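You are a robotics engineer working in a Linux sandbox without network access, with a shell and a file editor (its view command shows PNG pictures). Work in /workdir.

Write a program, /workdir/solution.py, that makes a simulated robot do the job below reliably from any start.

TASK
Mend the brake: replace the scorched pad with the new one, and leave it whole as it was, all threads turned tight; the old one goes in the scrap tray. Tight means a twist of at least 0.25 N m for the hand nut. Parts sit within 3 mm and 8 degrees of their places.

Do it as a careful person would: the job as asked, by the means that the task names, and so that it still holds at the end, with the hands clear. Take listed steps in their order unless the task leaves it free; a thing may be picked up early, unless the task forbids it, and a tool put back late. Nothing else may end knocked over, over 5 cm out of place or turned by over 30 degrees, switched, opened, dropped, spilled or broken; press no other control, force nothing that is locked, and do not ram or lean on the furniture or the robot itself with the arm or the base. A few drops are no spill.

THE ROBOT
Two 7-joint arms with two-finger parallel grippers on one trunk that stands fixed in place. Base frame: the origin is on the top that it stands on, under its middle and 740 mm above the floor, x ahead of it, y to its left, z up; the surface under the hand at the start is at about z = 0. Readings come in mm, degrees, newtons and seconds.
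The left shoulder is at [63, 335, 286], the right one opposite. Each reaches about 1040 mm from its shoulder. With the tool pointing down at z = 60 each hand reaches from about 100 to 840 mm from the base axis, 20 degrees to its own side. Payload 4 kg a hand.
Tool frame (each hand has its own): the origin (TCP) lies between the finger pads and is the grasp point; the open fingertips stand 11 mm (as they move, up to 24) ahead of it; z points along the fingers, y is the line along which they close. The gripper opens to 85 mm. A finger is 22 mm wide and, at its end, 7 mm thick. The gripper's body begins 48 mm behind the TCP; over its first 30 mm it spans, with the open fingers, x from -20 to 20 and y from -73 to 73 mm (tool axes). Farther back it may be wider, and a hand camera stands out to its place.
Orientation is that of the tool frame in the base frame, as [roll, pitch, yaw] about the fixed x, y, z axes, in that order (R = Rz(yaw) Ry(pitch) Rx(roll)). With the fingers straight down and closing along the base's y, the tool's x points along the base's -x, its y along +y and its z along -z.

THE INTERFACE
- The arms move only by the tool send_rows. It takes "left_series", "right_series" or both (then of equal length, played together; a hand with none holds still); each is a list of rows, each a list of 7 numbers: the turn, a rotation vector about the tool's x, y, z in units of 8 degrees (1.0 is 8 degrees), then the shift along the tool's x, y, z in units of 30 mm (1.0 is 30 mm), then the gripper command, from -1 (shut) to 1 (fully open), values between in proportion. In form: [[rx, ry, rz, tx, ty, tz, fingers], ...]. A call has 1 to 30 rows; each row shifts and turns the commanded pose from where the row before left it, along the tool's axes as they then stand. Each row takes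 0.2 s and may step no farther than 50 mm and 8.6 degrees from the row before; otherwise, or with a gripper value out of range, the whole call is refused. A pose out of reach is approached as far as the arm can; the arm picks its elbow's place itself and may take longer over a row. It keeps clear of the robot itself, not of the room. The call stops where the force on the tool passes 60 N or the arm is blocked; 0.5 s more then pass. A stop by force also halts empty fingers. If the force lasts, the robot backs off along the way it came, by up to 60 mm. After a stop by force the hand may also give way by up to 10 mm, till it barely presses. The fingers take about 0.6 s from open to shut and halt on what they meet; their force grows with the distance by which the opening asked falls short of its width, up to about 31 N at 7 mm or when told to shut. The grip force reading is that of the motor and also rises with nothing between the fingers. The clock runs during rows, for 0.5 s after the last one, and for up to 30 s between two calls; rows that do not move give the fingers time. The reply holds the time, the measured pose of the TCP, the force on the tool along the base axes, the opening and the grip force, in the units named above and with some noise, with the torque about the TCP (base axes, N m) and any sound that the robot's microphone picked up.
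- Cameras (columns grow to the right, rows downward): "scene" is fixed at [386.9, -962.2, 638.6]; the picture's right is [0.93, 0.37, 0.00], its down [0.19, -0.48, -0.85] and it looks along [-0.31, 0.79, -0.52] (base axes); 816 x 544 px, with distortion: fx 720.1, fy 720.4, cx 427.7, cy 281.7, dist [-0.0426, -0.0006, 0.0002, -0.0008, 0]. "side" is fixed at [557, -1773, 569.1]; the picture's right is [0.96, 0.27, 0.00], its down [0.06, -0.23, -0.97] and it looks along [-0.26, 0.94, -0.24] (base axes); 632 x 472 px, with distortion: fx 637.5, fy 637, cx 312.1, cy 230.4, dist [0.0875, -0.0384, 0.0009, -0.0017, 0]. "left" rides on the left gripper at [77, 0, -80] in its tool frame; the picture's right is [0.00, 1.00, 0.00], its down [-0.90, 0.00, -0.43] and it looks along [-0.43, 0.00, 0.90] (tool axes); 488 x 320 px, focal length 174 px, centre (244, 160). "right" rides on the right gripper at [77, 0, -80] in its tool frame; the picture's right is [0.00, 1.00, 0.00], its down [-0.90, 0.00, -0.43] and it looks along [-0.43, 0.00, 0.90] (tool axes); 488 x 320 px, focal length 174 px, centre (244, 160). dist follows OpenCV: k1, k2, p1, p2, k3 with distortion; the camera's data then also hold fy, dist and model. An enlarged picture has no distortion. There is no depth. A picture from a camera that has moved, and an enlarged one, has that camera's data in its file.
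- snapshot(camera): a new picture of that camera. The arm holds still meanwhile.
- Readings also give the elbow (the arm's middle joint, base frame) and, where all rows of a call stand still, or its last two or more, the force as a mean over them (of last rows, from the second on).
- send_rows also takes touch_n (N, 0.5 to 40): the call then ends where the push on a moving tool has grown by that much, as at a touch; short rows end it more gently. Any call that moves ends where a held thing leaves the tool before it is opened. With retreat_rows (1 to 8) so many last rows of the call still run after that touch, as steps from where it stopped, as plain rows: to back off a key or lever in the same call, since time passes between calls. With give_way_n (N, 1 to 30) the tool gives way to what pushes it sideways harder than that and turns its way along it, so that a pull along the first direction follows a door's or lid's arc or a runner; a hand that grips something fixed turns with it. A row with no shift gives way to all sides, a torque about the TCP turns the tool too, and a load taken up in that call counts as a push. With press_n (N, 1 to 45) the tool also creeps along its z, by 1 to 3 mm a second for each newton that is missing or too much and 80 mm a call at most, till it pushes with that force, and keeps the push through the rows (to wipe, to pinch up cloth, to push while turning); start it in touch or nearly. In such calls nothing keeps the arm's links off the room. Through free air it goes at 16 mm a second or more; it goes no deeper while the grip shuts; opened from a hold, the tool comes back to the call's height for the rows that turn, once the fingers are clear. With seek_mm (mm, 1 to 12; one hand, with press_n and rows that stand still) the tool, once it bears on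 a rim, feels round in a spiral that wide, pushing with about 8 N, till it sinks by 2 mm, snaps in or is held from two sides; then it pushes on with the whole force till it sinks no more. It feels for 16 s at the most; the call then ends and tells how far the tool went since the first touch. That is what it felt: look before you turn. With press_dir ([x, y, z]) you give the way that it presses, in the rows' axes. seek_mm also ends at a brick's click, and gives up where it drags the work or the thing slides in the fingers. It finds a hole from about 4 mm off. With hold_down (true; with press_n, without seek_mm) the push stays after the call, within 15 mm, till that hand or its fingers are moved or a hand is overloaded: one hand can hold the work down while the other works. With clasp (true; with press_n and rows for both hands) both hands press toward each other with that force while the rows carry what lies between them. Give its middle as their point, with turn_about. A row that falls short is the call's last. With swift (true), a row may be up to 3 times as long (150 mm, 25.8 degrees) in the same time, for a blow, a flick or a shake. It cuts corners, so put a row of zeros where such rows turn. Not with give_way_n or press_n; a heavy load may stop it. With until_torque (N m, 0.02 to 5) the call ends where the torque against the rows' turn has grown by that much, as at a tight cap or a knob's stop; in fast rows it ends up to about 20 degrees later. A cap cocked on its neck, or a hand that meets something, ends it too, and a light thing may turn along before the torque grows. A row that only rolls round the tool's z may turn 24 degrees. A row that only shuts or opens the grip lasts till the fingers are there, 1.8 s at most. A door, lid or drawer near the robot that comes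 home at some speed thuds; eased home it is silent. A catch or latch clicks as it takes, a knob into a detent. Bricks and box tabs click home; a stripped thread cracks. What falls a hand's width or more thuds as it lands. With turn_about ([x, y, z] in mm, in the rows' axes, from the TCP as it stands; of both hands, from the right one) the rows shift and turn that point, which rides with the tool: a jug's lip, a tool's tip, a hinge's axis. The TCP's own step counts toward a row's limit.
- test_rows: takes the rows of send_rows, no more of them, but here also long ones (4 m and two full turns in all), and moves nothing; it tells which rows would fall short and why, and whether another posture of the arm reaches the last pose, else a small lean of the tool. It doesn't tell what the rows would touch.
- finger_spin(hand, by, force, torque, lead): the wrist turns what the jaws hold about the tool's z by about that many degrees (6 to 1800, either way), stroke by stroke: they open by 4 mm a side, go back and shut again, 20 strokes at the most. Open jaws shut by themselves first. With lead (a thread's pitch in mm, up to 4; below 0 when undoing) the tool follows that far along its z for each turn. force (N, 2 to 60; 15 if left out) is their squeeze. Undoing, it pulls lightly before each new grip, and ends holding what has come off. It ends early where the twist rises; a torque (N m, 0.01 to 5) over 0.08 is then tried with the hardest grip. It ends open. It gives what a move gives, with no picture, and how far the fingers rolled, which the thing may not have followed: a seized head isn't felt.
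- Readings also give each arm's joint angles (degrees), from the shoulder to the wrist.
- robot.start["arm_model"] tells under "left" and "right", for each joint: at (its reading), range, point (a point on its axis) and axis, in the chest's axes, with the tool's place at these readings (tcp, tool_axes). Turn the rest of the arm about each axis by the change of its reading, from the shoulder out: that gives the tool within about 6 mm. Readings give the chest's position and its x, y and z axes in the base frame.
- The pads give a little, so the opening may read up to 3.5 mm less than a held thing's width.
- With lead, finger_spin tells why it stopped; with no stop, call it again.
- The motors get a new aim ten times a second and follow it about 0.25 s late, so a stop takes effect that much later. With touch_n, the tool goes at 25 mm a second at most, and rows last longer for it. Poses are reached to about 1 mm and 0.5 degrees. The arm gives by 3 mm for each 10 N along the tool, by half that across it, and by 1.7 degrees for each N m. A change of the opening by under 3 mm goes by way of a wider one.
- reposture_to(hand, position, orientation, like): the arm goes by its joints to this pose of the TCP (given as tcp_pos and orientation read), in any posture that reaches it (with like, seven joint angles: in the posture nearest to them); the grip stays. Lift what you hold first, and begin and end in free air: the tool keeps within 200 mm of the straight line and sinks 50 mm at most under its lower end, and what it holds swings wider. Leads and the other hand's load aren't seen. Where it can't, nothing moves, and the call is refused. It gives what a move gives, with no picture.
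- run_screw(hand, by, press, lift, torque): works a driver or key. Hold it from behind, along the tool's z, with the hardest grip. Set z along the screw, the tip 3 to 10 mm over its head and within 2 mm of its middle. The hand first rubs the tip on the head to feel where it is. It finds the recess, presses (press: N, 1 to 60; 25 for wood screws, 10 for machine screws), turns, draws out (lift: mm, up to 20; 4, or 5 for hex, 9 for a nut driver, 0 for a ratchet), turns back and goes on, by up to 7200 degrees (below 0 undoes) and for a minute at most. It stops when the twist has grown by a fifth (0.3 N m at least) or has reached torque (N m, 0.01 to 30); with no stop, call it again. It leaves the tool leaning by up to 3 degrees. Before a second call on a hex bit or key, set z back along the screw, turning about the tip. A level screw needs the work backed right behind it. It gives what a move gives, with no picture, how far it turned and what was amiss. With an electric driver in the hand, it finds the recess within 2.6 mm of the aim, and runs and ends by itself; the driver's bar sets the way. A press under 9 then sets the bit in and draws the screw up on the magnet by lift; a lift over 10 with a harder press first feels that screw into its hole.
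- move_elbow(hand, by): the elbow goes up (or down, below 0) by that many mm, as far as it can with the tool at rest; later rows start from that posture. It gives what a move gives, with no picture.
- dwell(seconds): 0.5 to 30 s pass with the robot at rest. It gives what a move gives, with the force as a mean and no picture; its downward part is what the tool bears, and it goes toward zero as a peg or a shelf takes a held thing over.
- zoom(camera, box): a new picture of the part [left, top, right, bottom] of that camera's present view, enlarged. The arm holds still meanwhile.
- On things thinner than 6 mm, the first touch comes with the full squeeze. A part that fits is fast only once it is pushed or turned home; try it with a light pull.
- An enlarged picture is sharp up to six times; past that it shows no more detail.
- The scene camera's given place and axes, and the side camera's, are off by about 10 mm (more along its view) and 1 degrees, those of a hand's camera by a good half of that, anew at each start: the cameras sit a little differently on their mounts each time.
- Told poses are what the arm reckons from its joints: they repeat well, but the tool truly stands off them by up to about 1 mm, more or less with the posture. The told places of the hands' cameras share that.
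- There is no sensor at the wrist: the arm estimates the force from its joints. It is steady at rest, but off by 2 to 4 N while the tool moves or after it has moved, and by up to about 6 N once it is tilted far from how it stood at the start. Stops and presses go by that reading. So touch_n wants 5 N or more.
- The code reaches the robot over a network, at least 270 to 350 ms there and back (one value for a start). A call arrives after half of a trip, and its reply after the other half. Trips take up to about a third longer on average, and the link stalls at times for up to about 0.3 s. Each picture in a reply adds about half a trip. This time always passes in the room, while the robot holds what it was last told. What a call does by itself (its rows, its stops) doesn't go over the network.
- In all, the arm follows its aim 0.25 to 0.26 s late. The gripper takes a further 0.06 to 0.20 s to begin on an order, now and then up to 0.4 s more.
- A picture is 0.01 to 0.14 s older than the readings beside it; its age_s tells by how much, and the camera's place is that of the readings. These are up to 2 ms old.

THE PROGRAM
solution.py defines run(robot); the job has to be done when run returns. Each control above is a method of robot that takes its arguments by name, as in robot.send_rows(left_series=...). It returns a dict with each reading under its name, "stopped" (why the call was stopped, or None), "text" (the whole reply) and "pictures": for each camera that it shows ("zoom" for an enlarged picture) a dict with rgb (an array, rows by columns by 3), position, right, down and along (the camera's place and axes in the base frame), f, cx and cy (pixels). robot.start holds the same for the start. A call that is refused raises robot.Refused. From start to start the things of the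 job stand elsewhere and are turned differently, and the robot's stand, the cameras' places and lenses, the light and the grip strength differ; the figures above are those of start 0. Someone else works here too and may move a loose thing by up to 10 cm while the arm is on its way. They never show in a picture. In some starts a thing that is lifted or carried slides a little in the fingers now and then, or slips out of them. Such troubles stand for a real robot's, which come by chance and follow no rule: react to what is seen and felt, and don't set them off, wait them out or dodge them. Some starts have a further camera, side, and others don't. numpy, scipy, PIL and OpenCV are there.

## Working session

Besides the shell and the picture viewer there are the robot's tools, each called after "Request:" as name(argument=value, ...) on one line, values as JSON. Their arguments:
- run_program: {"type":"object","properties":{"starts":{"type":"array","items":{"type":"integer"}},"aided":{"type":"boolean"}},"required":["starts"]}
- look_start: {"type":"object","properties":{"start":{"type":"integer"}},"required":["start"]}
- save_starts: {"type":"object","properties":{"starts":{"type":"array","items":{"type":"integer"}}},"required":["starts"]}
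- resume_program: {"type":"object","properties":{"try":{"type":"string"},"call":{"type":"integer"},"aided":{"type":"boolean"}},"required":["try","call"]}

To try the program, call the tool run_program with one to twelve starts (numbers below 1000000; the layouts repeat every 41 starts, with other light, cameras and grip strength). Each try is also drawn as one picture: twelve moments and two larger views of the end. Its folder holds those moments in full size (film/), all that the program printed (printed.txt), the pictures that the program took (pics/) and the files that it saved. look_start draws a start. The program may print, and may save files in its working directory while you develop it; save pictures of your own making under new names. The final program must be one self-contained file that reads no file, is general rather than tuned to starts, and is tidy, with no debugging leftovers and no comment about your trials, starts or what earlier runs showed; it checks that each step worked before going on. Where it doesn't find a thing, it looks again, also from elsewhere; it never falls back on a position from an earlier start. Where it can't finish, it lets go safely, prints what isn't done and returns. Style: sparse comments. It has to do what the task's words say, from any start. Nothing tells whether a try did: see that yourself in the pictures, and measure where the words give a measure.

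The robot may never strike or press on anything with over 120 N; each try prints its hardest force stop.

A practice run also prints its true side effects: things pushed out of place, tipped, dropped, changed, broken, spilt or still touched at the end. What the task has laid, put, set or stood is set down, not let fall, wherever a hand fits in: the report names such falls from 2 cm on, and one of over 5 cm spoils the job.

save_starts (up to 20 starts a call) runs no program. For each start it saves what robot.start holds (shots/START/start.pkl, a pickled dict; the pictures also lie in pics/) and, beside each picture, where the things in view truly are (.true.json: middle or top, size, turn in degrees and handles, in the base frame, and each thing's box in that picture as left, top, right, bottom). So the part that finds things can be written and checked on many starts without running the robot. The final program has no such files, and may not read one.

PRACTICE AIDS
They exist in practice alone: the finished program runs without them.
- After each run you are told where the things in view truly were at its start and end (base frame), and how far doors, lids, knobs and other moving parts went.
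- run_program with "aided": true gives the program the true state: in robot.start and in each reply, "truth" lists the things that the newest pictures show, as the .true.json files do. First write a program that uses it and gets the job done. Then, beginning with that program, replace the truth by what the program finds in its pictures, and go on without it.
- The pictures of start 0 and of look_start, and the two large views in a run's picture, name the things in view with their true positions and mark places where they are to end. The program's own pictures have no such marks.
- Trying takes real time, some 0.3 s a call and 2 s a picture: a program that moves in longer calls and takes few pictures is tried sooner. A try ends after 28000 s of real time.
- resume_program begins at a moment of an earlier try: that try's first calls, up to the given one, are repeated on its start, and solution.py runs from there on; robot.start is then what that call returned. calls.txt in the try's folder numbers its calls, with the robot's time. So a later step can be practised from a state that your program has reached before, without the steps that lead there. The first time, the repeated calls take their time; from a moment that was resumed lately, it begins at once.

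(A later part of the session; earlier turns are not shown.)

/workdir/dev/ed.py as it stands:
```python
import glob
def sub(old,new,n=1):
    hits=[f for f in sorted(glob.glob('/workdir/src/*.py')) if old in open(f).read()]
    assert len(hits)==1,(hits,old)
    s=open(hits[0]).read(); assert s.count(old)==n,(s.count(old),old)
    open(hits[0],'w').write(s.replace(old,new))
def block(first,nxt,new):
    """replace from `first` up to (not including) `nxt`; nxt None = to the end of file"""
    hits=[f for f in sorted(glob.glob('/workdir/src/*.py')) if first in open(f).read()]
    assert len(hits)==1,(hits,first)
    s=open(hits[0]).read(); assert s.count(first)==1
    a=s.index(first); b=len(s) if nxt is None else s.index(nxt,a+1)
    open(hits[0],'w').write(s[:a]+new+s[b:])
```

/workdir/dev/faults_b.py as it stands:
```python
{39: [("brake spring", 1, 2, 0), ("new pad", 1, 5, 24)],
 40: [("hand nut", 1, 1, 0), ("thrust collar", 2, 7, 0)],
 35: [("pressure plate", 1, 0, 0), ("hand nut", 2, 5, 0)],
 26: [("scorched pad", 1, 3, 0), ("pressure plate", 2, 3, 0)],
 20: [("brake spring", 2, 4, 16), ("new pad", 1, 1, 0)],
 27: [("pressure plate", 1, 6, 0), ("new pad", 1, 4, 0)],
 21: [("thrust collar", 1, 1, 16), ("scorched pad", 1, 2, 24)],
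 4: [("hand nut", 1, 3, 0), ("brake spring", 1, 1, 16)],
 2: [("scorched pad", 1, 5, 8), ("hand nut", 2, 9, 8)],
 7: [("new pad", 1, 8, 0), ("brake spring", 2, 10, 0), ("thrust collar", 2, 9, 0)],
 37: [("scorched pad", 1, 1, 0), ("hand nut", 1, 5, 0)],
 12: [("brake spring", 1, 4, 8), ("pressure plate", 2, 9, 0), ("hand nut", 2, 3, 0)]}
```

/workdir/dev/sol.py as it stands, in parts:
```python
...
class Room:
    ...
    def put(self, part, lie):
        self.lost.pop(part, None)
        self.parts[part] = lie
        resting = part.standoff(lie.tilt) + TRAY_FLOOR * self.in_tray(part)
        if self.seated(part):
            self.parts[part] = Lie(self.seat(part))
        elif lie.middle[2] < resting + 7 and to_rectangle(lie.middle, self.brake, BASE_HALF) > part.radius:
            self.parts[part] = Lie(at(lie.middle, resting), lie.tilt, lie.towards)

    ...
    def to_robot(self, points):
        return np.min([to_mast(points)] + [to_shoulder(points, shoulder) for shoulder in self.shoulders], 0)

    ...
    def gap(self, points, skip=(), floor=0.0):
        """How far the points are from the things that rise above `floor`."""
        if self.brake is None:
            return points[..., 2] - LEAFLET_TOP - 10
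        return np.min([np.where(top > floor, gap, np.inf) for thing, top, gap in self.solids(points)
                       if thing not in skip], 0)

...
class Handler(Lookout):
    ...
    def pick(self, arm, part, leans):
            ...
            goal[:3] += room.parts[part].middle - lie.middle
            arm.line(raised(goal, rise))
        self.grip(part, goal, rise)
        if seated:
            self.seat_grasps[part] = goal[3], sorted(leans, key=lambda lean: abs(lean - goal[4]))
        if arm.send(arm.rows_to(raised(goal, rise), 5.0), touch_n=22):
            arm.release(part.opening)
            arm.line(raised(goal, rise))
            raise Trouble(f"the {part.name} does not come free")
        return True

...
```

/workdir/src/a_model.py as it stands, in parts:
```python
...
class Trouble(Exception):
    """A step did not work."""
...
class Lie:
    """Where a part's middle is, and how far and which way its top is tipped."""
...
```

```bash
cd /workdir; grep -c SWUNG runs/034_*/log.txt | tr '\n' ' '; echo; dev/L 034_start225 178 192 200; echo; dev/L 034_start229 98 106 200; echo;  dev/L 034_start229 132 152 200; echo; dev/L 034_start241 143 160 200
```

```text
runs/034_start214/log.txt:0 runs/034_start225/log.txt:0 runs/034_start226/log.txt:0 runs/034_start229/log.txt:0 runs/034_start235/log.txt:0 runs/034_start236/log.txt:0 runs/034_start237/log.txt:0 runs/034_start238/log.txt:0 runs/034_start239/log.txt:0 runs/034_start241/log.txt:0 runs/034_start242/log.txt:0 runs/034_start243/log.txt:0 
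[179 408] send l 28 [-81.1, -330.4, 65.0] [ 180. -0.1 -134.9] F [-0.3, 0.1, -0.5] w 50.00 EL 162 263 17 
[180 408] shifted brake spring [ -80.9 -330.1 10. ] 12.00 -> [ -80.5 -330.2 10. ] tilt 0/0 met 0.63 1.00 true ([-80.0, -331.0, 10.0], 0, 15.0)
[181 410] send l 1 [-81.0, -329.6, 64.7] [ 180. 0. -134.9] F [-0.5, 0.2, -1.2] w 50.00 EL 162 263 17 
[182 413] MOVED brake spring [-80.0, -331.0, 10.0] [-69.0, -393.0, 10.0] last seen 181
[182 413] send l 10 {'touch_n': 8.0} [-80.6, -330.0, 26.3] [ 180. 0. -134.9] F [-0.4, 0.5, -0.2] w 50.00 EL 145 262 13 
[182 413] felt 26.64 -0.34 None None
[183 414] send l 1 [-80.6, -330.0, 26.5] [ 180. 0. -134.9] F [-0.3, -0.1, -0.3] w 0.00 EL 145 262 13 
[184 416] send l 1 [-80.6, -330.0, 26.4] [ 180. 0. -134.9] F [-0.5, -0.1, -0.2] w 49.60 EL 145 262 13 
[185 417] send l 3 [-80.7, -330.0, 64.5] [ 180. -0.1 -134.9] F [0.3, 0.5, -1.3] w 49.60 EL 163 264 18 
[185 417] PRINT Setback: the fingers did not get hold of the brake spring.
[187 422] send l 15 [-81.1, -210.0, 300.6] [-179.8 -0.1 -150. ] F [0.3, -0.4, -0.5] w 49.60 EL 297 293 44 
[188 422] vote 1 [array([ -72., -396.]), array([174., 66.])]
[190 425] send l 5 [-72.1, -275.4, 189.7] [-179.9 0.1 -149.9] F [-0.6, -0.7, -0.1] w 49.60 EL 222 285 46 

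[99 235] send l 7 [141.7, -212.2, 145.1] [180. 0.3 -44.9] F [-1.4, 0.9, -1.0] w 50.40 
[100 238] send l 14 {'touch_n': 8.0} [141.6, -212.3, 89.3] [180. 0. -44.9] F [-0.8, 1.1, -2.9] w 50.40 
[100 238] felt 89.64 -0.34 None None
[101 240] send l 1 [141.5, -212.3, 89.3] [180. 0. -44.9] F [-0.4, 1.3, -3.1] w 33.20 
[101 240] HOLD left brake spring [-0.1 0. 16.3] -0.00 33.20
[102 243] send l 12 {'touch_n': 22} [141.3, -212.2, 121.7] [180. 0. -44.8] F [-0.2, 0.8, -2.6] w 9.40 ["stopped in row 11 (left hand): touch
[103 245] send l 1 [141.3, -212.3, 121.8] [180. 0. -44.8] F [-0.5, 0.5, -2.4] w 50.40 
[104 246] send l 2 [140.9, -212.1, 145.8] [179.9 0. -44.8] F [-0.1, 1.3, -3.1] w 50.40 
[104 246] PRINT Setback: the brake spring does not come free.
[106 250] send l 14 [-59.1, -212.7, 299.8] [-180. 0.1 -90. ] F [-0.9, 2.5, -3.2] w 50.40 

[132 283] test: left hand would fall short: row 2, 3, 4, 5, 6, 7, 8, 9, 10, 11, 12, 13, 14, 15, 16 (row 2: the arm would meet the other arm; short by 9.0 mm and 0.0 degrees; another post
[133 283] test: left hand would fall short: row 4, 5, 6, 7, 8, 9, 10, 11, 12, 13, 14, 15, 16, 17, 18, 19, 20, 21, 22, 23, 24 (row 4: the arm would meet the other arm; short by 11.0 mm an
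[135 290] send r 2 [-103.8, -780.8, 304.3] [179.8 -0.1 110.7] F [-0.5, 0.1, 1.3] w 85.00 
[136 290] test: left hand would fall short: row 4, 5, 6, 7, 8, 9, 10, 11, 12, 13, 14, 15, 16 (row 4: the arm would meet the other arm; short by 11.0 mm and 0.0 degrees; another posture o
[137 290] test: left hand would fall short: row 4, 5, 6, 7, 8, 9, 10, 11, 12, 13, 14, 15, 16, 17, 18, 19, 20 (row 4: the arm would meet the other arm; short by 11.0 mm and 0.0 degrees; a
[138 290] test: left hand would fall short: row 4, 5, 6, 7, 8, 9, 10, 11, 12, 13, 14, 15, 16, 17, 18, 19, 20, 21, 22, 23, 24 (row 4: the arm would meet the other arm; short by 11.0 mm an
[139 290] test: left hand would fall short: row 4, 5, 6, 7, 8, 9, 10, 11, 12, 13, 14, 15, 16, 17, 18, 19, 20, 21, 22, 23, 24, 25, 26, 27, 28 (row 4: the arm would meet the other arm; sho
[140 290] test: left hand would fall short: row 4, 5, 6, 7, 8, 9, 10, 11, 12, 13, 14, 15, 16, 17, 18, 19, 20, 21, 22, 23, 24, 25, 26, 27, 28 (row 4: the arm would meet the other arm; sho
[141 290] test: left hand would fall short: row 2, 3, 4, 5, 6, 7, 8, 9, 10, 11, 12, 13, 14, 15, 16 (row 2: the arm would meet the other arm; short by 9.0 mm and 0.0 degrees; another post
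[142 290] test: left hand would fall short: row 4, 5, 6, 7, 8, 9, 10, 11, 12, 13 (row 4: the arm would meet the other arm; short by 11.0 mm and 0.0 degrees; another posture of the arm re
[143 290] test: left hand would fall short: row 2, 3, 4, 5, 6, 7, 8, 9, 10, 11, 12, 13, 14, 15, 16 (row 2: the arm would meet the other arm; short by 9.0 mm and 0.0 degrees; another post
[144 290] test: left hand would fall short: row 4, 5, 6, 7, 8, 9, 10, 11, 12, 13, 14, 15, 16, 17, 18, 19, 20, 21, 22, 23, 24 (row 4: the arm would meet the other arm; short by 11.0 mm an
[144 290] PRINT Setback: the pressure plate is out of reach.
[146 300] send l 18 [141.7, -252.2, 300.1] [180. 0.1 -89.9] F [0.0, 1.9, -1.4] w 53.50 
[147 300] vote 1 []
[149 304] send l 11 [101.0, -92.1, 189.8] [-179.9 -0.2 -29.8] F [-0.5, 1.6, -1.7] w 53.50 
[152 308] send l 13 [21.6, -133.3, 189.9] [-179.8 0. -120. ] F [-0.1, 1.7, -2.6] w 53.50 

[143 334] send r 30 [428.0, -538.4, 150.3] [179.8 18.3 -72.6] F [-0.6, 0.9, 1.0] w 39.60 
[144 336] send r 2 [428.1, -538.5, 74.0] [179.8 18.2 -72.7] F [-2.1, 1.0, 2.2] w 39.60 
[145 336] shifted new pad [ 426.3 -534.4 14.1] 12.00 -> [ 430.5 -536.1 14.1] tilt 19/-73 met 0.46 0.98 true ([427.0, -533.0, 10.0], 0, -164.0)
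[146 337] send r 1 [432.5, -540.8, 74.4] [179.8 18.1 -72.7] F [-2.0, 1.3, 2.2] w 39.60 
[147 340] send r 10 {'touch_n': 8.0} [432.7, -542.0, 36.7] [179.8 18.1 -72.7] F [-0.8, -0.4, 0.8] w 39.60 
[147 340] felt 37.02 -0.32 None None
[148 341] send r 1 [432.7, -542.0, 36.9] [179.8 18.1 -72.7] F [-1.1, -0.3, 0.7] w 27.90 
[148 341] HOLD right new pad [ 1.1 0. 23.7] 1.34 27.90
[149 344] send r 8 {'touch_n': 22} [432.1, -541.3, 74.4] [179.8 18.1 -72.7] F [0.5, -0.7, -1.5] w 27.90 
[151 350] send r 12 [358.1, -230.3, 71.7] [-179.9 -1.3 -44.9] F [0.7, 0.3, -1.0] w 27.90 
[152 352] send r 14 {'touch_n': 7} [358.4, -231.0, 42.6] [-179.9 -1.3 -44.9] F [0.2, -0.2, 1.7] w 27.90 ["stopped in row 10 (right hand): touch
[152 352] felt 19.62 22.98 new pad [ 359.6 -232.1 19. ]
[153 354] send r 2 [359.1, -231.5, 71.7] [-179.8 -1.3 -44.9] F [-0.1, 0.8, -1.3] w 27.90 
[153 354] PRINT Setback: the new pad does not come to rest there.
[155 358] send r 12 [302.0, -431.6, 71.4] [ 179.9 -1.3 -119.8] F [0.1, -1.0, -1.3] w 27.60 
[156 361] send r 13 {'touch_n': 7} [301.9, -431.3, 42.5] [ 179.9 -1.3 -119.7] F [-0.2, -2.3, 2.3] w 27.60 ["stopped in row 9 (right hand): touch
[156 361] felt 19.62 22.88 new pad [ 301. -432.7 18.9]
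[157 362] send r 1 [301.9, -431.3, 42.5] [ 179.9 -1.3 -119.7] F [0.1, -2.2, 1.4] w 39.30 
[158 363] send r 2 [302.2, -431.3, 71.5] [-180. -1.3 -119.7] F [-1.8, -0.8, 0.3] w 39.30 
[159 363] shifted new pad [ 301. -432.7 10. ] 20 -> [ 307.8 -430.6 10. ] tilt 0/0 met 0.60 1.00 true ([305.0, -429.0, 10.0], 0, 139.0)
```

```bash
cd /workdir && grep -n "new pad\|STEP" runs/034_start241/log.txt | cut -c1-220 | head -40; grep "^\[102" runs/034_start229/log.txt | head -2; grep -n "def measure_tumbled" -B2 -A62 src/b_vision.py
```

```text
1:[0 0] STEP survey
20:[26 36] STEP find_tray
29:[26 36] STEP find_new_pad
35:[37 65] tumbled new pad 2883 -> 2 [ 426.3 -534.4    0.7] tilt 19/-73 [ 427.5 -535.6   -0.4] tilt 27/78 met 0.65 1.00 0.08 0.21 0.69 1.00 0.16 0.47 true ([427.0, -533.0, 10.0], 0, -164.0)
36:[37 65] STEP make_room
37:[37 65] STEP g
44:[44 83] STEP take_off hand nut
92:[91 229] STEP take_off thrust collar
105:[102 249] STEP take_off brake spring
118:[113 272] STEP take_off pressure plate
131:[124 296] STEP find_scorched_pad
134:[127 299] STEP scrap
151:[139 321] STEP put_in new pad
155:[145 336] shifted new pad [ 426.3 -534.4   14.1] 12.00 -> [ 430.5 -536.1   14.1] tilt 19/-73 met 0.46 0.98 true ([427.0, -533.0, 10.0], 0, -164.0)
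160:[148 341] HOLD right new pad [ 1.1  0.  23.7] 1.34 27.90
164:[152 352] felt 19.62 22.98 new pad [ 359.6 -232.1   19. ]
166:[153 354] PRINT Setback: the new pad does not come to rest there.
169:[156 361] felt 19.62 22.88 new pad [ 301.  -432.7   18.9]
172:[159 363] shifted new pad [ 301.  -432.7   10. ] 20 -> [ 307.8 -430.6   10. ] tilt 0/0 met 0.60 1.00 true ([305.0, -429.0, 10.0], 0, 139.0)
177:[166 380] shifted new pad [ 307.8 -430.6   10. ] 12.00 -> [ 303.8 -428.7   10. ] tilt 0/0 met 0.62 1.00 true ([305.0, -429.0, 10.0], 0, 139.0)
182:[169 385] HOLD left new pad [ 1.4 -0.  23. ] 15.00 27.20
186:[173 397] felt 17.91 15.99 new pad [  40.7 -141.8   11.9]
189:[176 400] shifted new pad [  40.7 -141.8   10. ] 20 -> [  40.2 -142.6   10. ] tilt 0/0 met 0.66 1.00 true ([41.0, -143.0, 10.0], 0, 124.0)
191:[179 402] shifted new pad [  40.2 -142.6   10. ] 12.00 -> [  40.3 -142.4   10. ] tilt 0/0 met 0.62 1.00 true ([41.0, -143.0, 10.0], 0, 124.0)
196:[182 408] HOLD left new pad [ 0.8 -0.  24.2] 0.00 27.20
200:[186 418] felt 50.20 6.40 new pad [ 199.7 -325.8   32.4]
204:[191 423] shifted new pad [ 199.8 -326.1   32. ] 12.00 -> [ 198.6 -325.8   32. ] tilt 0/0 met 0.76 1.00 true ([200.0, -325.0, 32.0], 0, 113.0)
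205:[191 423] STEP put_in pressure plate
230:[220 490] STEP put_in brake spring
245:[233 521] STEP put_in thrust collar
260:[246 544] STEP tighten
306:[290 690] STEP check_tray
313:[294 693] STEP let_go
[102 243]    send l 12 {'touch_n': 22} [141.3, -212.2, 121.7] [180.    0.  -44.8] F [-0.2, 0.8, -2.6] Tz 0.08 w 9.40 q3 -15.10 q6 58.70  ["stopped in row 11 (left hand): the force on the tool changed by as much as was asked; the commanded pose now lies on the row's line, as far along as t"]
448-
449-
450:def measure_tumbled(views, part, middles):
451-    """The lies, of any tilt and near these middles, in which all views show a part; the likeliest first."""
452-    steepest = 20 if part is PLATE else 90 if part.reversible else 180
453-    turns = [tipped(tilt, towards) for tilt in np.linspace(0, steepest, max(steepest // 22, 2) + 1)
454-             for towards in np.linspace(0, 360, int(1 + 16 * np.sin(np.radians(tilt)) ** 0.7), endpoint=False)]
455-    if part is not PLATE:
456-        ball = np.vstack([core(part), core(part)[:, ::-1]]) * 0.8
457-        filled = np.prod([0.1 + view.share(part.colour, middles[:, None] + ball) for view in views], 0)
458-        middles = middles[np.argsort(-filled)[:900]]
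459-    found = []
460-    for axes, middle in best_fits(views, part, turns, middles, 4.0, TUMBLING, 10):
461-        edges, outlines = np.transpose([evidence(view, part, axes, middle) for view in views])
462-        tinted = max(colour_shares(views, part, part.colour, axes, middle))
463-        wrong_side_up = part is NUT and abs(axes[2, 2]) > 0.8 and boss_on_top(views, middle) != (axes[2, 2] < 0)
464-        if edges.min() > 0.33 and outlines.min() > 0.8 and tinted > 0.3 and not wrong_side_up:
465-            axis = axes[:, 2] * (-1 if part.reversible and axes[2, 2] < 0 else 1)
466-            tilt = np.degrees(np.arccos(np.clip(axis[2], -1, 1)))
467-            lie = Lie(middle, tilt, bearing(axis)) if tilt > (4 if part is PLATE else 14) else Lie(middle)
468-            found.append((edges.mean() + outlines.mean() - 0.1 * abs(np.sin(np.radians(2 * tilt))), lie))
469-    return [lie for _, lie in sorted(found, key=lambda entry: -entry[0])]
```

```bash
cd /workdir/dev && python - <<'P'
from ed import *
sub('''        self.lost.pop(part, None)
        self.parts[part] = lie
        resting''','''        self.lost.pop(part, None)
        nearest = min(self.gap(lie.middle, [part]), self.to_robot(lie.middle))
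        if nearest > np.hypot(part.radius, part.half) + 4:      # there is nothing for it to lean on
            lie = Lie(lie.middle, 90.0 * round(lie.tilt / 90), lie.towards)
        self.parts[part] = lie
        resting''')
sub('''raise Trouble(f"the {part.name} does not come free")''','''raise Trouble(f"the {part.name} did not come up with the hand")''')
P
cd .. && cp dev/faults_b.py dev/faults.py && ./build.sh && cat src/b_vision.py | sed -n 1,330p
```

```text
2150 solution.py


# ---------------------------------------------------------------- pictures

HUES = {"red": (3, 11), "orange": (29, 9), "brass": (44, 9), "blue": (208, 20)}


class View:
    """One picture and the place of its camera."""

    def __init__(self, picture):
        self.rgb = np.asarray(picture["rgb"], np.float32) / 255
        self.eye = np.array(picture["position"], float)
        self.axes = np.array([picture[k] for k in ("right", "down", "along")], float).T
        self.f = np.array([picture["f"], picture.get("fy", picture["f"])], float)
        self.centre = np.array([picture["cx"], picture["cy"]], float) - 0.5
        self.dist = picture.get("dist")
        self.fixed = True
        self.tone = cv2.GaussianBlur(np.log(self.rgb + 0.06), (0, 0), 0.9)
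        self.free = np.ones(self.rgb.shape[:2], np.float32)
        self.grey = self.own_grey()
        self.maps = {}

    def own_grey(self):
        top = self.rgb.max(2)
        dull = (top - self.rgb.min(2) < 0.3 * top) & (top > 0.15) & (self.free > 0)
        return np.median(self.rgb[dull], 0) if dull.sum() > 500 else np.full(3, 0.4)

    def project(self, points):
        d = (points - self.eye) @ self.axes
        xy = d[..., :2] / np.maximum(d[..., 2:], 1.0)
        if self.dist is not None:
            r2 = np.minimum((xy ** 2).sum(-1, keepdims=True), 1.5)
            xy = xy * (1 + self.dist[0] * r2 + self.dist[1] * r2 ** 2)
        return np.clip(xy * self.f + self.centre, -9e3, 9e3)

    def scale(self, point):
        return self.f[0] / max((point - self.eye) @ self.axes[:, 2], 30.0)

    def hide(self, solid):
        solid = solid[(solid - self.eye) @ self.axes[:, 2] > 10]
        if len(solid) > 2:
            cv2.fillConvexPoly(self.free, cv2.convexHull(np.round(self.project(solid)).astype(np.int32)), 0)

    @staticmethod
    def read(image, uv):
        flat = uv.reshape(-1, 2).astype(np.float32)
        padded = np.resize(flat, (len(flat) // 1024 + 1, 1024, 2))
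        got = cv2.remap(image, padded, None, cv2.INTER_LINEAR)
        return got.reshape(-1, *image.shape[2:])[:len(flat)].reshape(*uv.shape[:-1], *image.shape[2:])

    def tint(self, colour):
        """How much each pixel is of this colour, from 0 to 1."""
        if colour not in self.maps:
            rgb = cv2.GaussianBlur(self.rgb, (0, 0), 0.7) * (self.grey.mean() / self.grey) ** 0.5
            hue, sat, val = cv2.split(cv2.cvtColor(rgb.astype(np.float32), cv2.COLOR_RGB2HSV))
            val = val / self.grey.mean()
            if colour == "black":
                factors = [(0.85 - val) / 0.5, (0.65 - sat) / 0.15]
            elif colour == "steel":
                factors = [(val - 0.35) / 0.2, (0.4 - sat) / 0.1]
            else:
                middle, half = HUES[colour]
                factors = [(half + 4 - abs(wrap(hue - middle))) / 6, (sat - 0.3) / 0.15, (val - 0.1) / 0.1]
            self.maps[colour] = np.clip(factors, 0, 1).prod(0).astype(np.float32)
        return self.maps[colour] * self.free

    def share(self, colour, points):
        """The share of this colour among the points in sight."""
        uv = self.project(points)
        return self.read(self.tint(colour), uv).mean(-1) / np.maximum(self.read(self.free, uv).mean(-1), 0.4)

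    def edge(self, uv, along, blur):
        """How clearly an edge runs this way through each pixel, from 0 to 1."""
        key = round(float(blur), 1)
        if key not in self.maps:
            tone = cv2.GaussianBlur(self.tone, (0, 0), key)
            gx, gy = (cv2.Sobel(tone, -1, *d, scale=np.hypot(key, 1.2) / 8) for d in ((1, 0), (0, 1)))
            self.maps[key] = np.dstack([(gx * gx).sum(2), (gx * gy).sum(2), (gy * gy).sum(2)])
        tx, ty = np.moveaxis(along, -1, 0) / (norm(along) + 1e-6)
        xx, xy, yy = np.moveaxis(self.read(self.maps[key], uv), -1, 0)
        across = xx * ty ** 2 - 2 * xy * tx * ty + yy * tx ** 2
        match = np.maximum(2 * across - xx - yy, 0) / (xx + yy + 1e-6)
        strength = np.sqrt(xx + yy)
        return match ** 2 * strength / (strength + 0.08)

    def mean_in_sight(self, values, uv, weights):
        seen = self.read(self.free, uv) * weights
        return (values * seen).sum(-1) / np.maximum(seen.sum(-1), 0.6 * weights.sum(-1) + 1e-6)

    def contour(self, points, tangents, blur):
        """How well edges run through the points, from 0 to 1."""
        uv = self.project(points)
        along = self.project(points + tangents) - uv
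        return self.mean_in_sight(self.edge(uv, along, blur), uv, norm(along))

    def silhouette(self, points):
        """How much of the points' outline has an edge within 2 mm of it, from 0 to 1."""
        hull = cv2.convexHull(self.project(points).astype(np.float32))[:, 0]
        hull = np.vstack([hull, hull[0]])
        way = np.r_[0, np.cumsum(norm(np.diff(hull, axis=0)))]
        uv = np.stack([np.interp(np.arange(60) * way[-1] / 60, way, c) for c in hull.T], 1)
        along = np.roll(uv, -1, 0) - np.roll(uv, 1, 0)
        normal = along[:, ::-1] * [1, -1] / (norm(along)[:, None] + 1e-6)
        comb = uv + span(2, 0.4)[:, None, None] * self.scale(points.mean(0)) * normal
        return self.mean_in_sight(np.clip(self.edge(comb, along, 0.8).max(0) / 0.25 - 0.8, 0, 1), uv, np.ones(60))


class Body:
    """The edges of a thing made of upright barrels (radius, bottom, top, x, y, lobes), bores and lines."""

    def __init__(self, barrels=(), bores=(), lines=()):
        self.barrels = [(*barrel, 0, 0, 0)[:6] for barrel in barrels]
        points, tangents = [p for p, _ in lines], [t for _, t in lines]
        rims = [(r, z, x, y, lobes) for r, z0, z1, x, y, lobes in self.barrels for z in (z0, z1)]
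        for r, z, x, y, lobes in rims + [(r, z, 0, 0, 0) for r, z in bores]:
            n = int(20 + r * 1.6)
            wave = bool(lobes) * np.cos(lobes * np.arange(n) * 2 * np.pi / n)
            ring = circle(1.0, 0.0, n) * (r + wave)[:, None] + [x, y, z]
            along = np.roll(ring, -1, 0) - np.roll(ring, 1, 0)
            points.append(ring)
            tangents.append(along / norm(along)[:, None])
        self.points, self.tangents = np.vstack(points), np.vstack(tangents)

    def in_sight(self, points, eye):
        ray = eye - points
        rise = np.where(abs(ray[:, 2]) < 1e-3, 1e-3, ray[:, 2])
        seen = np.ones(len(points), bool)
        for r, z0, z1, x, y, lobes in self.barrels:
            t0, t1 = np.sort([(z - points[:, 2]) / rise for z in (z0 + 0.3, z1 - 0.3)], 0).clip(0, 1)
            off = points[:, :2] - [x, y]
            t = np.clip(-(off * ray[:, :2]).sum(1) / ((ray[:, :2] ** 2).sum(1) + 1e-6), t0, t1)
            seen &= (t1 <= t0) | (norm(off + t[:, None] * ray[:, :2]) > r - (1.3 if lobes else 0.2))
        return seen

    def edges(self, view, axes, origin):
        """The edges that the view can see, in the body's own frame."""
        eye = (view.eye - origin) @ axes
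        points, tangents = [self.points], [self.tangents]
        for r, z0, z1, x, y, lobes in self.barrels:
            away = np.hypot(eye[0] - x, eye[1] - y)
            if z1 - z0 > 8 and away > 1.5 * r and not lobes:
                for sign in (-1, 1):
                    foot = r * level(bearing(eye[:2] - [x, y]) + sign * np.degrees(np.arccos(r / away)))
                    heights = np.arange(z0 + 2, z1 - 1, 2.0)
                    points.append(foot + [x, y, 0] + heights[:, None] * UP)
                    tangents.append(np.tile(UP, (len(heights), 1)))
        points, tangents = np.vstack(points), np.vstack(tangents)
        seen = self.in_sight(points, eye)
        return points[seen], tangents[seen]


def body_of(part):
    barrels = [(r, z0, z1, 0, 0, part.lobes * (r == part.radius)) for r, z0, z1 in part.barrels]
    return Body(barrels, [(part.bore, z) for z in (barrels[0][1], barrels[-1][2]) if part.bore])


def finger_edges(opening):
    """The light side faces of the finger pads and the far edges of their inner faces, in the tool frame."""
    tip, lines = tip_ahead(opening), []
    for s in (-1, 1):
        inner, outer = s * (opening / 2 + 1.3), s * (opening / 2 + 6.45)
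        lines.append(outline([(11, inner, tip - 5.6), (11, outer, tip - 5.6),
                              (11, outer, tip - 39.6), (11, inner, tip - 39.6)], 10))
        lines.append((grid([-11], [s * (opening / 2 + 0.8)], tip - np.linspace(8, 30, 8)), np.tile(UP, (8, 1))))
    return Body(lines=lines)


WHOLE_BRAKE = Body([DISC] + [(r, z0 + part.seat, z1 + part.seat) for part in STACK for r, z0, z1 in part.barrels],
                   [(NUT.bore, NUT.seat + NUT.half)], [outline(rectangle(BASE_HALF, BASE_TOP - 0.5), 22)])
OPEN_BRAKE = Body([DISC, *SHAFT] + [(NEW_PAD.radius, z - 2, PAD_TOP - 0.5, x, y) for x, y, z in POCKETS])
TRAY = Body(lines=[outline(rectangle(TRAY_HALF, TRAY_RIM), 16)])
LEAFLET = Body(lines=[outline(LEAFLET_FACE, 40)])


# ---------------------------------------------------------------- matching edges

def search(views, body, turns, origins, step):
    """How well the body's edges show, for each turn and each origin."""
    scores, centre = np.zeros((len(turns), len(origins))), origins.mean(0)
    for view in views:
        blur = np.clip(0.5 * step * view.scale(centre), 0.8, 6)
        for score, axes in zip(scores, turns):
            points, tangents = body.edges(view, axes, centre)
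            some = slice(None, None, len(points) // 140 + 1)
            score += view.contour(points[some] @ axes.T + origins[:, None], tangents[some] @ axes.T, blur)
    return scores / len(views)


def best_pose(views, body, turns, origins, step):
    turn, origin = divmod(search(views, body, turns, origins, step).argmax(), len(origins))
    return turns[turn], origins[origin]


def trace(view, body, axes, origin, reach):
    """Pairs the body's edge points with the picture's edges up to `reach` pixels off."""
    points, tangents = body.edges(view, axes, origin)
    uv = view.project(points @ axes.T + origin)
    t = view.project((points + tangents) @ axes.T + origin) - uv
    normal = t[:, ::-1] * [1, -1] / (norm(t)[:, None] + 1e-9)
    steps = span(reach + 1.5, 0.5)
    comb = uv[:, None] + steps[None, :, None] * normal[:, None]
    keep = view.read(view.free, comb).min(1) > 0.9
    points, uv, normal, comb = points[keep], uv[keep], normal[keep], comb[keep]
    profile = view.read(view.tone, comb)
    slope, steps = norm(profile[:, 4:] - profile[:, :-4]), steps[3:-3]
    a, b, c = slope[:, :-2], slope[:, 1:-1], slope[:, 2:]
    peak = np.where((b >= a) & (b > c), b / (b + 0.15), 0) * np.exp(-(steps / reach) ** 2)
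    rows, best = np.arange(len(uv)), peak.argmax(1)
    a, b, c = a[rows, best], b[rows, best], c[rows, best]
    off = steps[best] + np.clip(0.25 * (a - c) / np.minimum(a - 2 * b + c, -1e-6), -0.5, 0.5)
    weight = np.where((peak[rows, best] > 0) & (b > 0.03), b / (b + 0.1), 0)
    return points, uv + off[:, None] * normal, normal, weight


FLAT, TUMBLING = np.array([10, 10, 0, 0, 0, 10]), np.array([10, 10, 10, 20, 20, 20])


def fit(views, body, axes, origin, freedom, reaches=(7, 4, 2.5, 2.5)):
    """Draws a pose onto the edges, within a freedom of shift and turn; gives it and the share of edges met."""
    def pose(x):
        return rotation(x[3:] * freedom[3:]) @ axes, origin + x[:3] * freedom[:3]

    def misfits(x):
        turn, place = pose(x)
        return np.concatenate([((view.project(points @ turn.T + place) - target) * normal).sum(1) * weight
                               for view, (points, target, normal, weight) in zip(views, traced)] + [0.5 * x])

    x = np.zeros(6)
    for reach in reaches:
        traced = [trace(view, body, *pose(x), reach) for view in views]
        x = least_squares(misfits, x, loss="cauchy", f_scale=reach / 5, max_nfev=20).x
    weights = np.concatenate([pairs[3] for pairs in traced])
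    met = abs(misfits(x)[:-6]) < 1.3 * weights
    return (*pose(x), met.sum() / max(len(met), 30 * len(views)))


def align(view, body, near, half, step, yaws):
    """The [x, y, yaw] of a body that stands on the bench, and the share of edges met."""
    pose = best_pose([view], body, turned(yaws), square(half, step) + at(near), step)
    axes, origin, met = fit([view], body, *pose, FLAT)
    return at(origin, bearing(axes[:, 0])), met


class HandCamera:
    """A hand's camera, with its true place in the tool frame."""

    def __init__(self, picture, tcp):
        self.axes, self.eye, self.greys = HAND_CAMERA_AXES, HAND_CAMERA, []
        self.f, self.size = picture["f"], np.array(np.shape(picture["rgb"])[1::-1])
        self.shift = tcp - self.told_tool(View(picture))[1]

    @staticmethod
    def told_tool(view):
        axes = view.axes @ HAND_CAMERA_AXES.T
        return axes, view.eye - axes @ HAND_CAMERA

    def view(self, picture, opening):
        view = View(picture)
        axes, tcp = self.told_tool(view)
        view.axes, view.eye, view.fixed = axes @ self.axes, tcp + self.shift + axes @ self.eye, False
        for solid in finger_solids(opening):
            view.hide(solid @ axes.T + tcp + self.shift)
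        if picture["f"] < 1.01 * self.f or not self.greys:
            self.greys.append(view.own_grey())
        view.grey = np.median(self.greys, 0)
        return view

    def box(self, point, radius):
        """The part of the picture that shows what lies within `radius` of a point in the tool frame."""
        d = (point - self.eye) @ self.axes
        scale = self.f / max(d[2], 30.0)
        half = self.size / 2 * np.clip(2 * radius * scale / self.size[1], 1 / 6, 1)
        middle = np.clip(self.size / 2 + d[:2] * scale, half, self.size - half)
        return [int(v) for v in np.r_[middle - half, middle + half]]

    def calibrate(self, picture, opening):
        """Finds the camera's place from where it sees the fingers."""
        view, body = View(picture), finger_edges(opening)
        axes, tcp = self.told_tool(view)
        for half, step in ((18, 1.5), (3, 0.6)):
            shifts = square(half, step, span(1.2 * half, 2 * step)) @ view.axes.T
            tcp = best_pose([view], body, [axes], tcp + shifts, step)[1]
        axes, tcp, met = fit([view], body, axes, tcp, np.array([9, 9, 9, 0.3, 0.3, 0.3]), (7, 5, 3, 2.5))
        if met > 0.6:
            self.axes, self.eye = axes.T @ view.axes, axes.T @ (view.eye - tcp)


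# ---------------------------------------------------------------- finding things

def patch(radius, z):
    return np.vstack([circle(radius, z, 8), circle(radius / 2, z, 4)])


def core(part):
    """Points inside a part's widest barrel."""
    radius, bottom, top = max(part.barrels)
    return circle((radius + part.bore) / 2, (bottom + top) / 2, 10)


def brake_look(view, spots):
    def share(colour, points):
        return view.share(colour, spots[:, None] + points)
    blue = share("blue", circle(66, 19, 24)) - share("blue", np.vstack([circle(100, 5, 12), circle(25, 47, 6)]))
    stack = sum(share(part.colour, circle(part.radius * 0.8, part.seat, 6)) for part in STACK[1:])
    return np.maximum(blue, 0) * (1 + stack) / 2


def tray_look(view, spots):
    inside, around = (view.share("red", spots[:, None] + points) for points in (patch(42, 20), circle(92, 20, 12)))
    return np.maximum(inside - around, 0) ** 2


def part_look(part):
    def look(view, spots):
        middles = spots[:, None] + part.half * UP
        if part is PLATE:
            rim = circle(part.radius, part.barrels[0][2], 24)
            return view.contour(middles + rim, np.cross(UP, rim) / part.radius, 1.5) ** 2
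        sectors = view.share(part.colour, middles[:, None] + circle(part.radius + 18, 0, 12).reshape(6, 2, 3))
        return np.maximum(view.share(part.colour, middles + core(part)) - np.sort(sectors)[:, -2], 0)
    return look


def vote(views, look, likely=None, count=1):
    """Bench places where the views, each within its own error, agree on a thing; the best first."""
    xs, ys = np.arange(-300.0, 760, 6), span(800, 6)
    spots = grid(xs, ys, [0.0])
    total = np.zeros((len(xs), len(ys)))
    for view in views:
```

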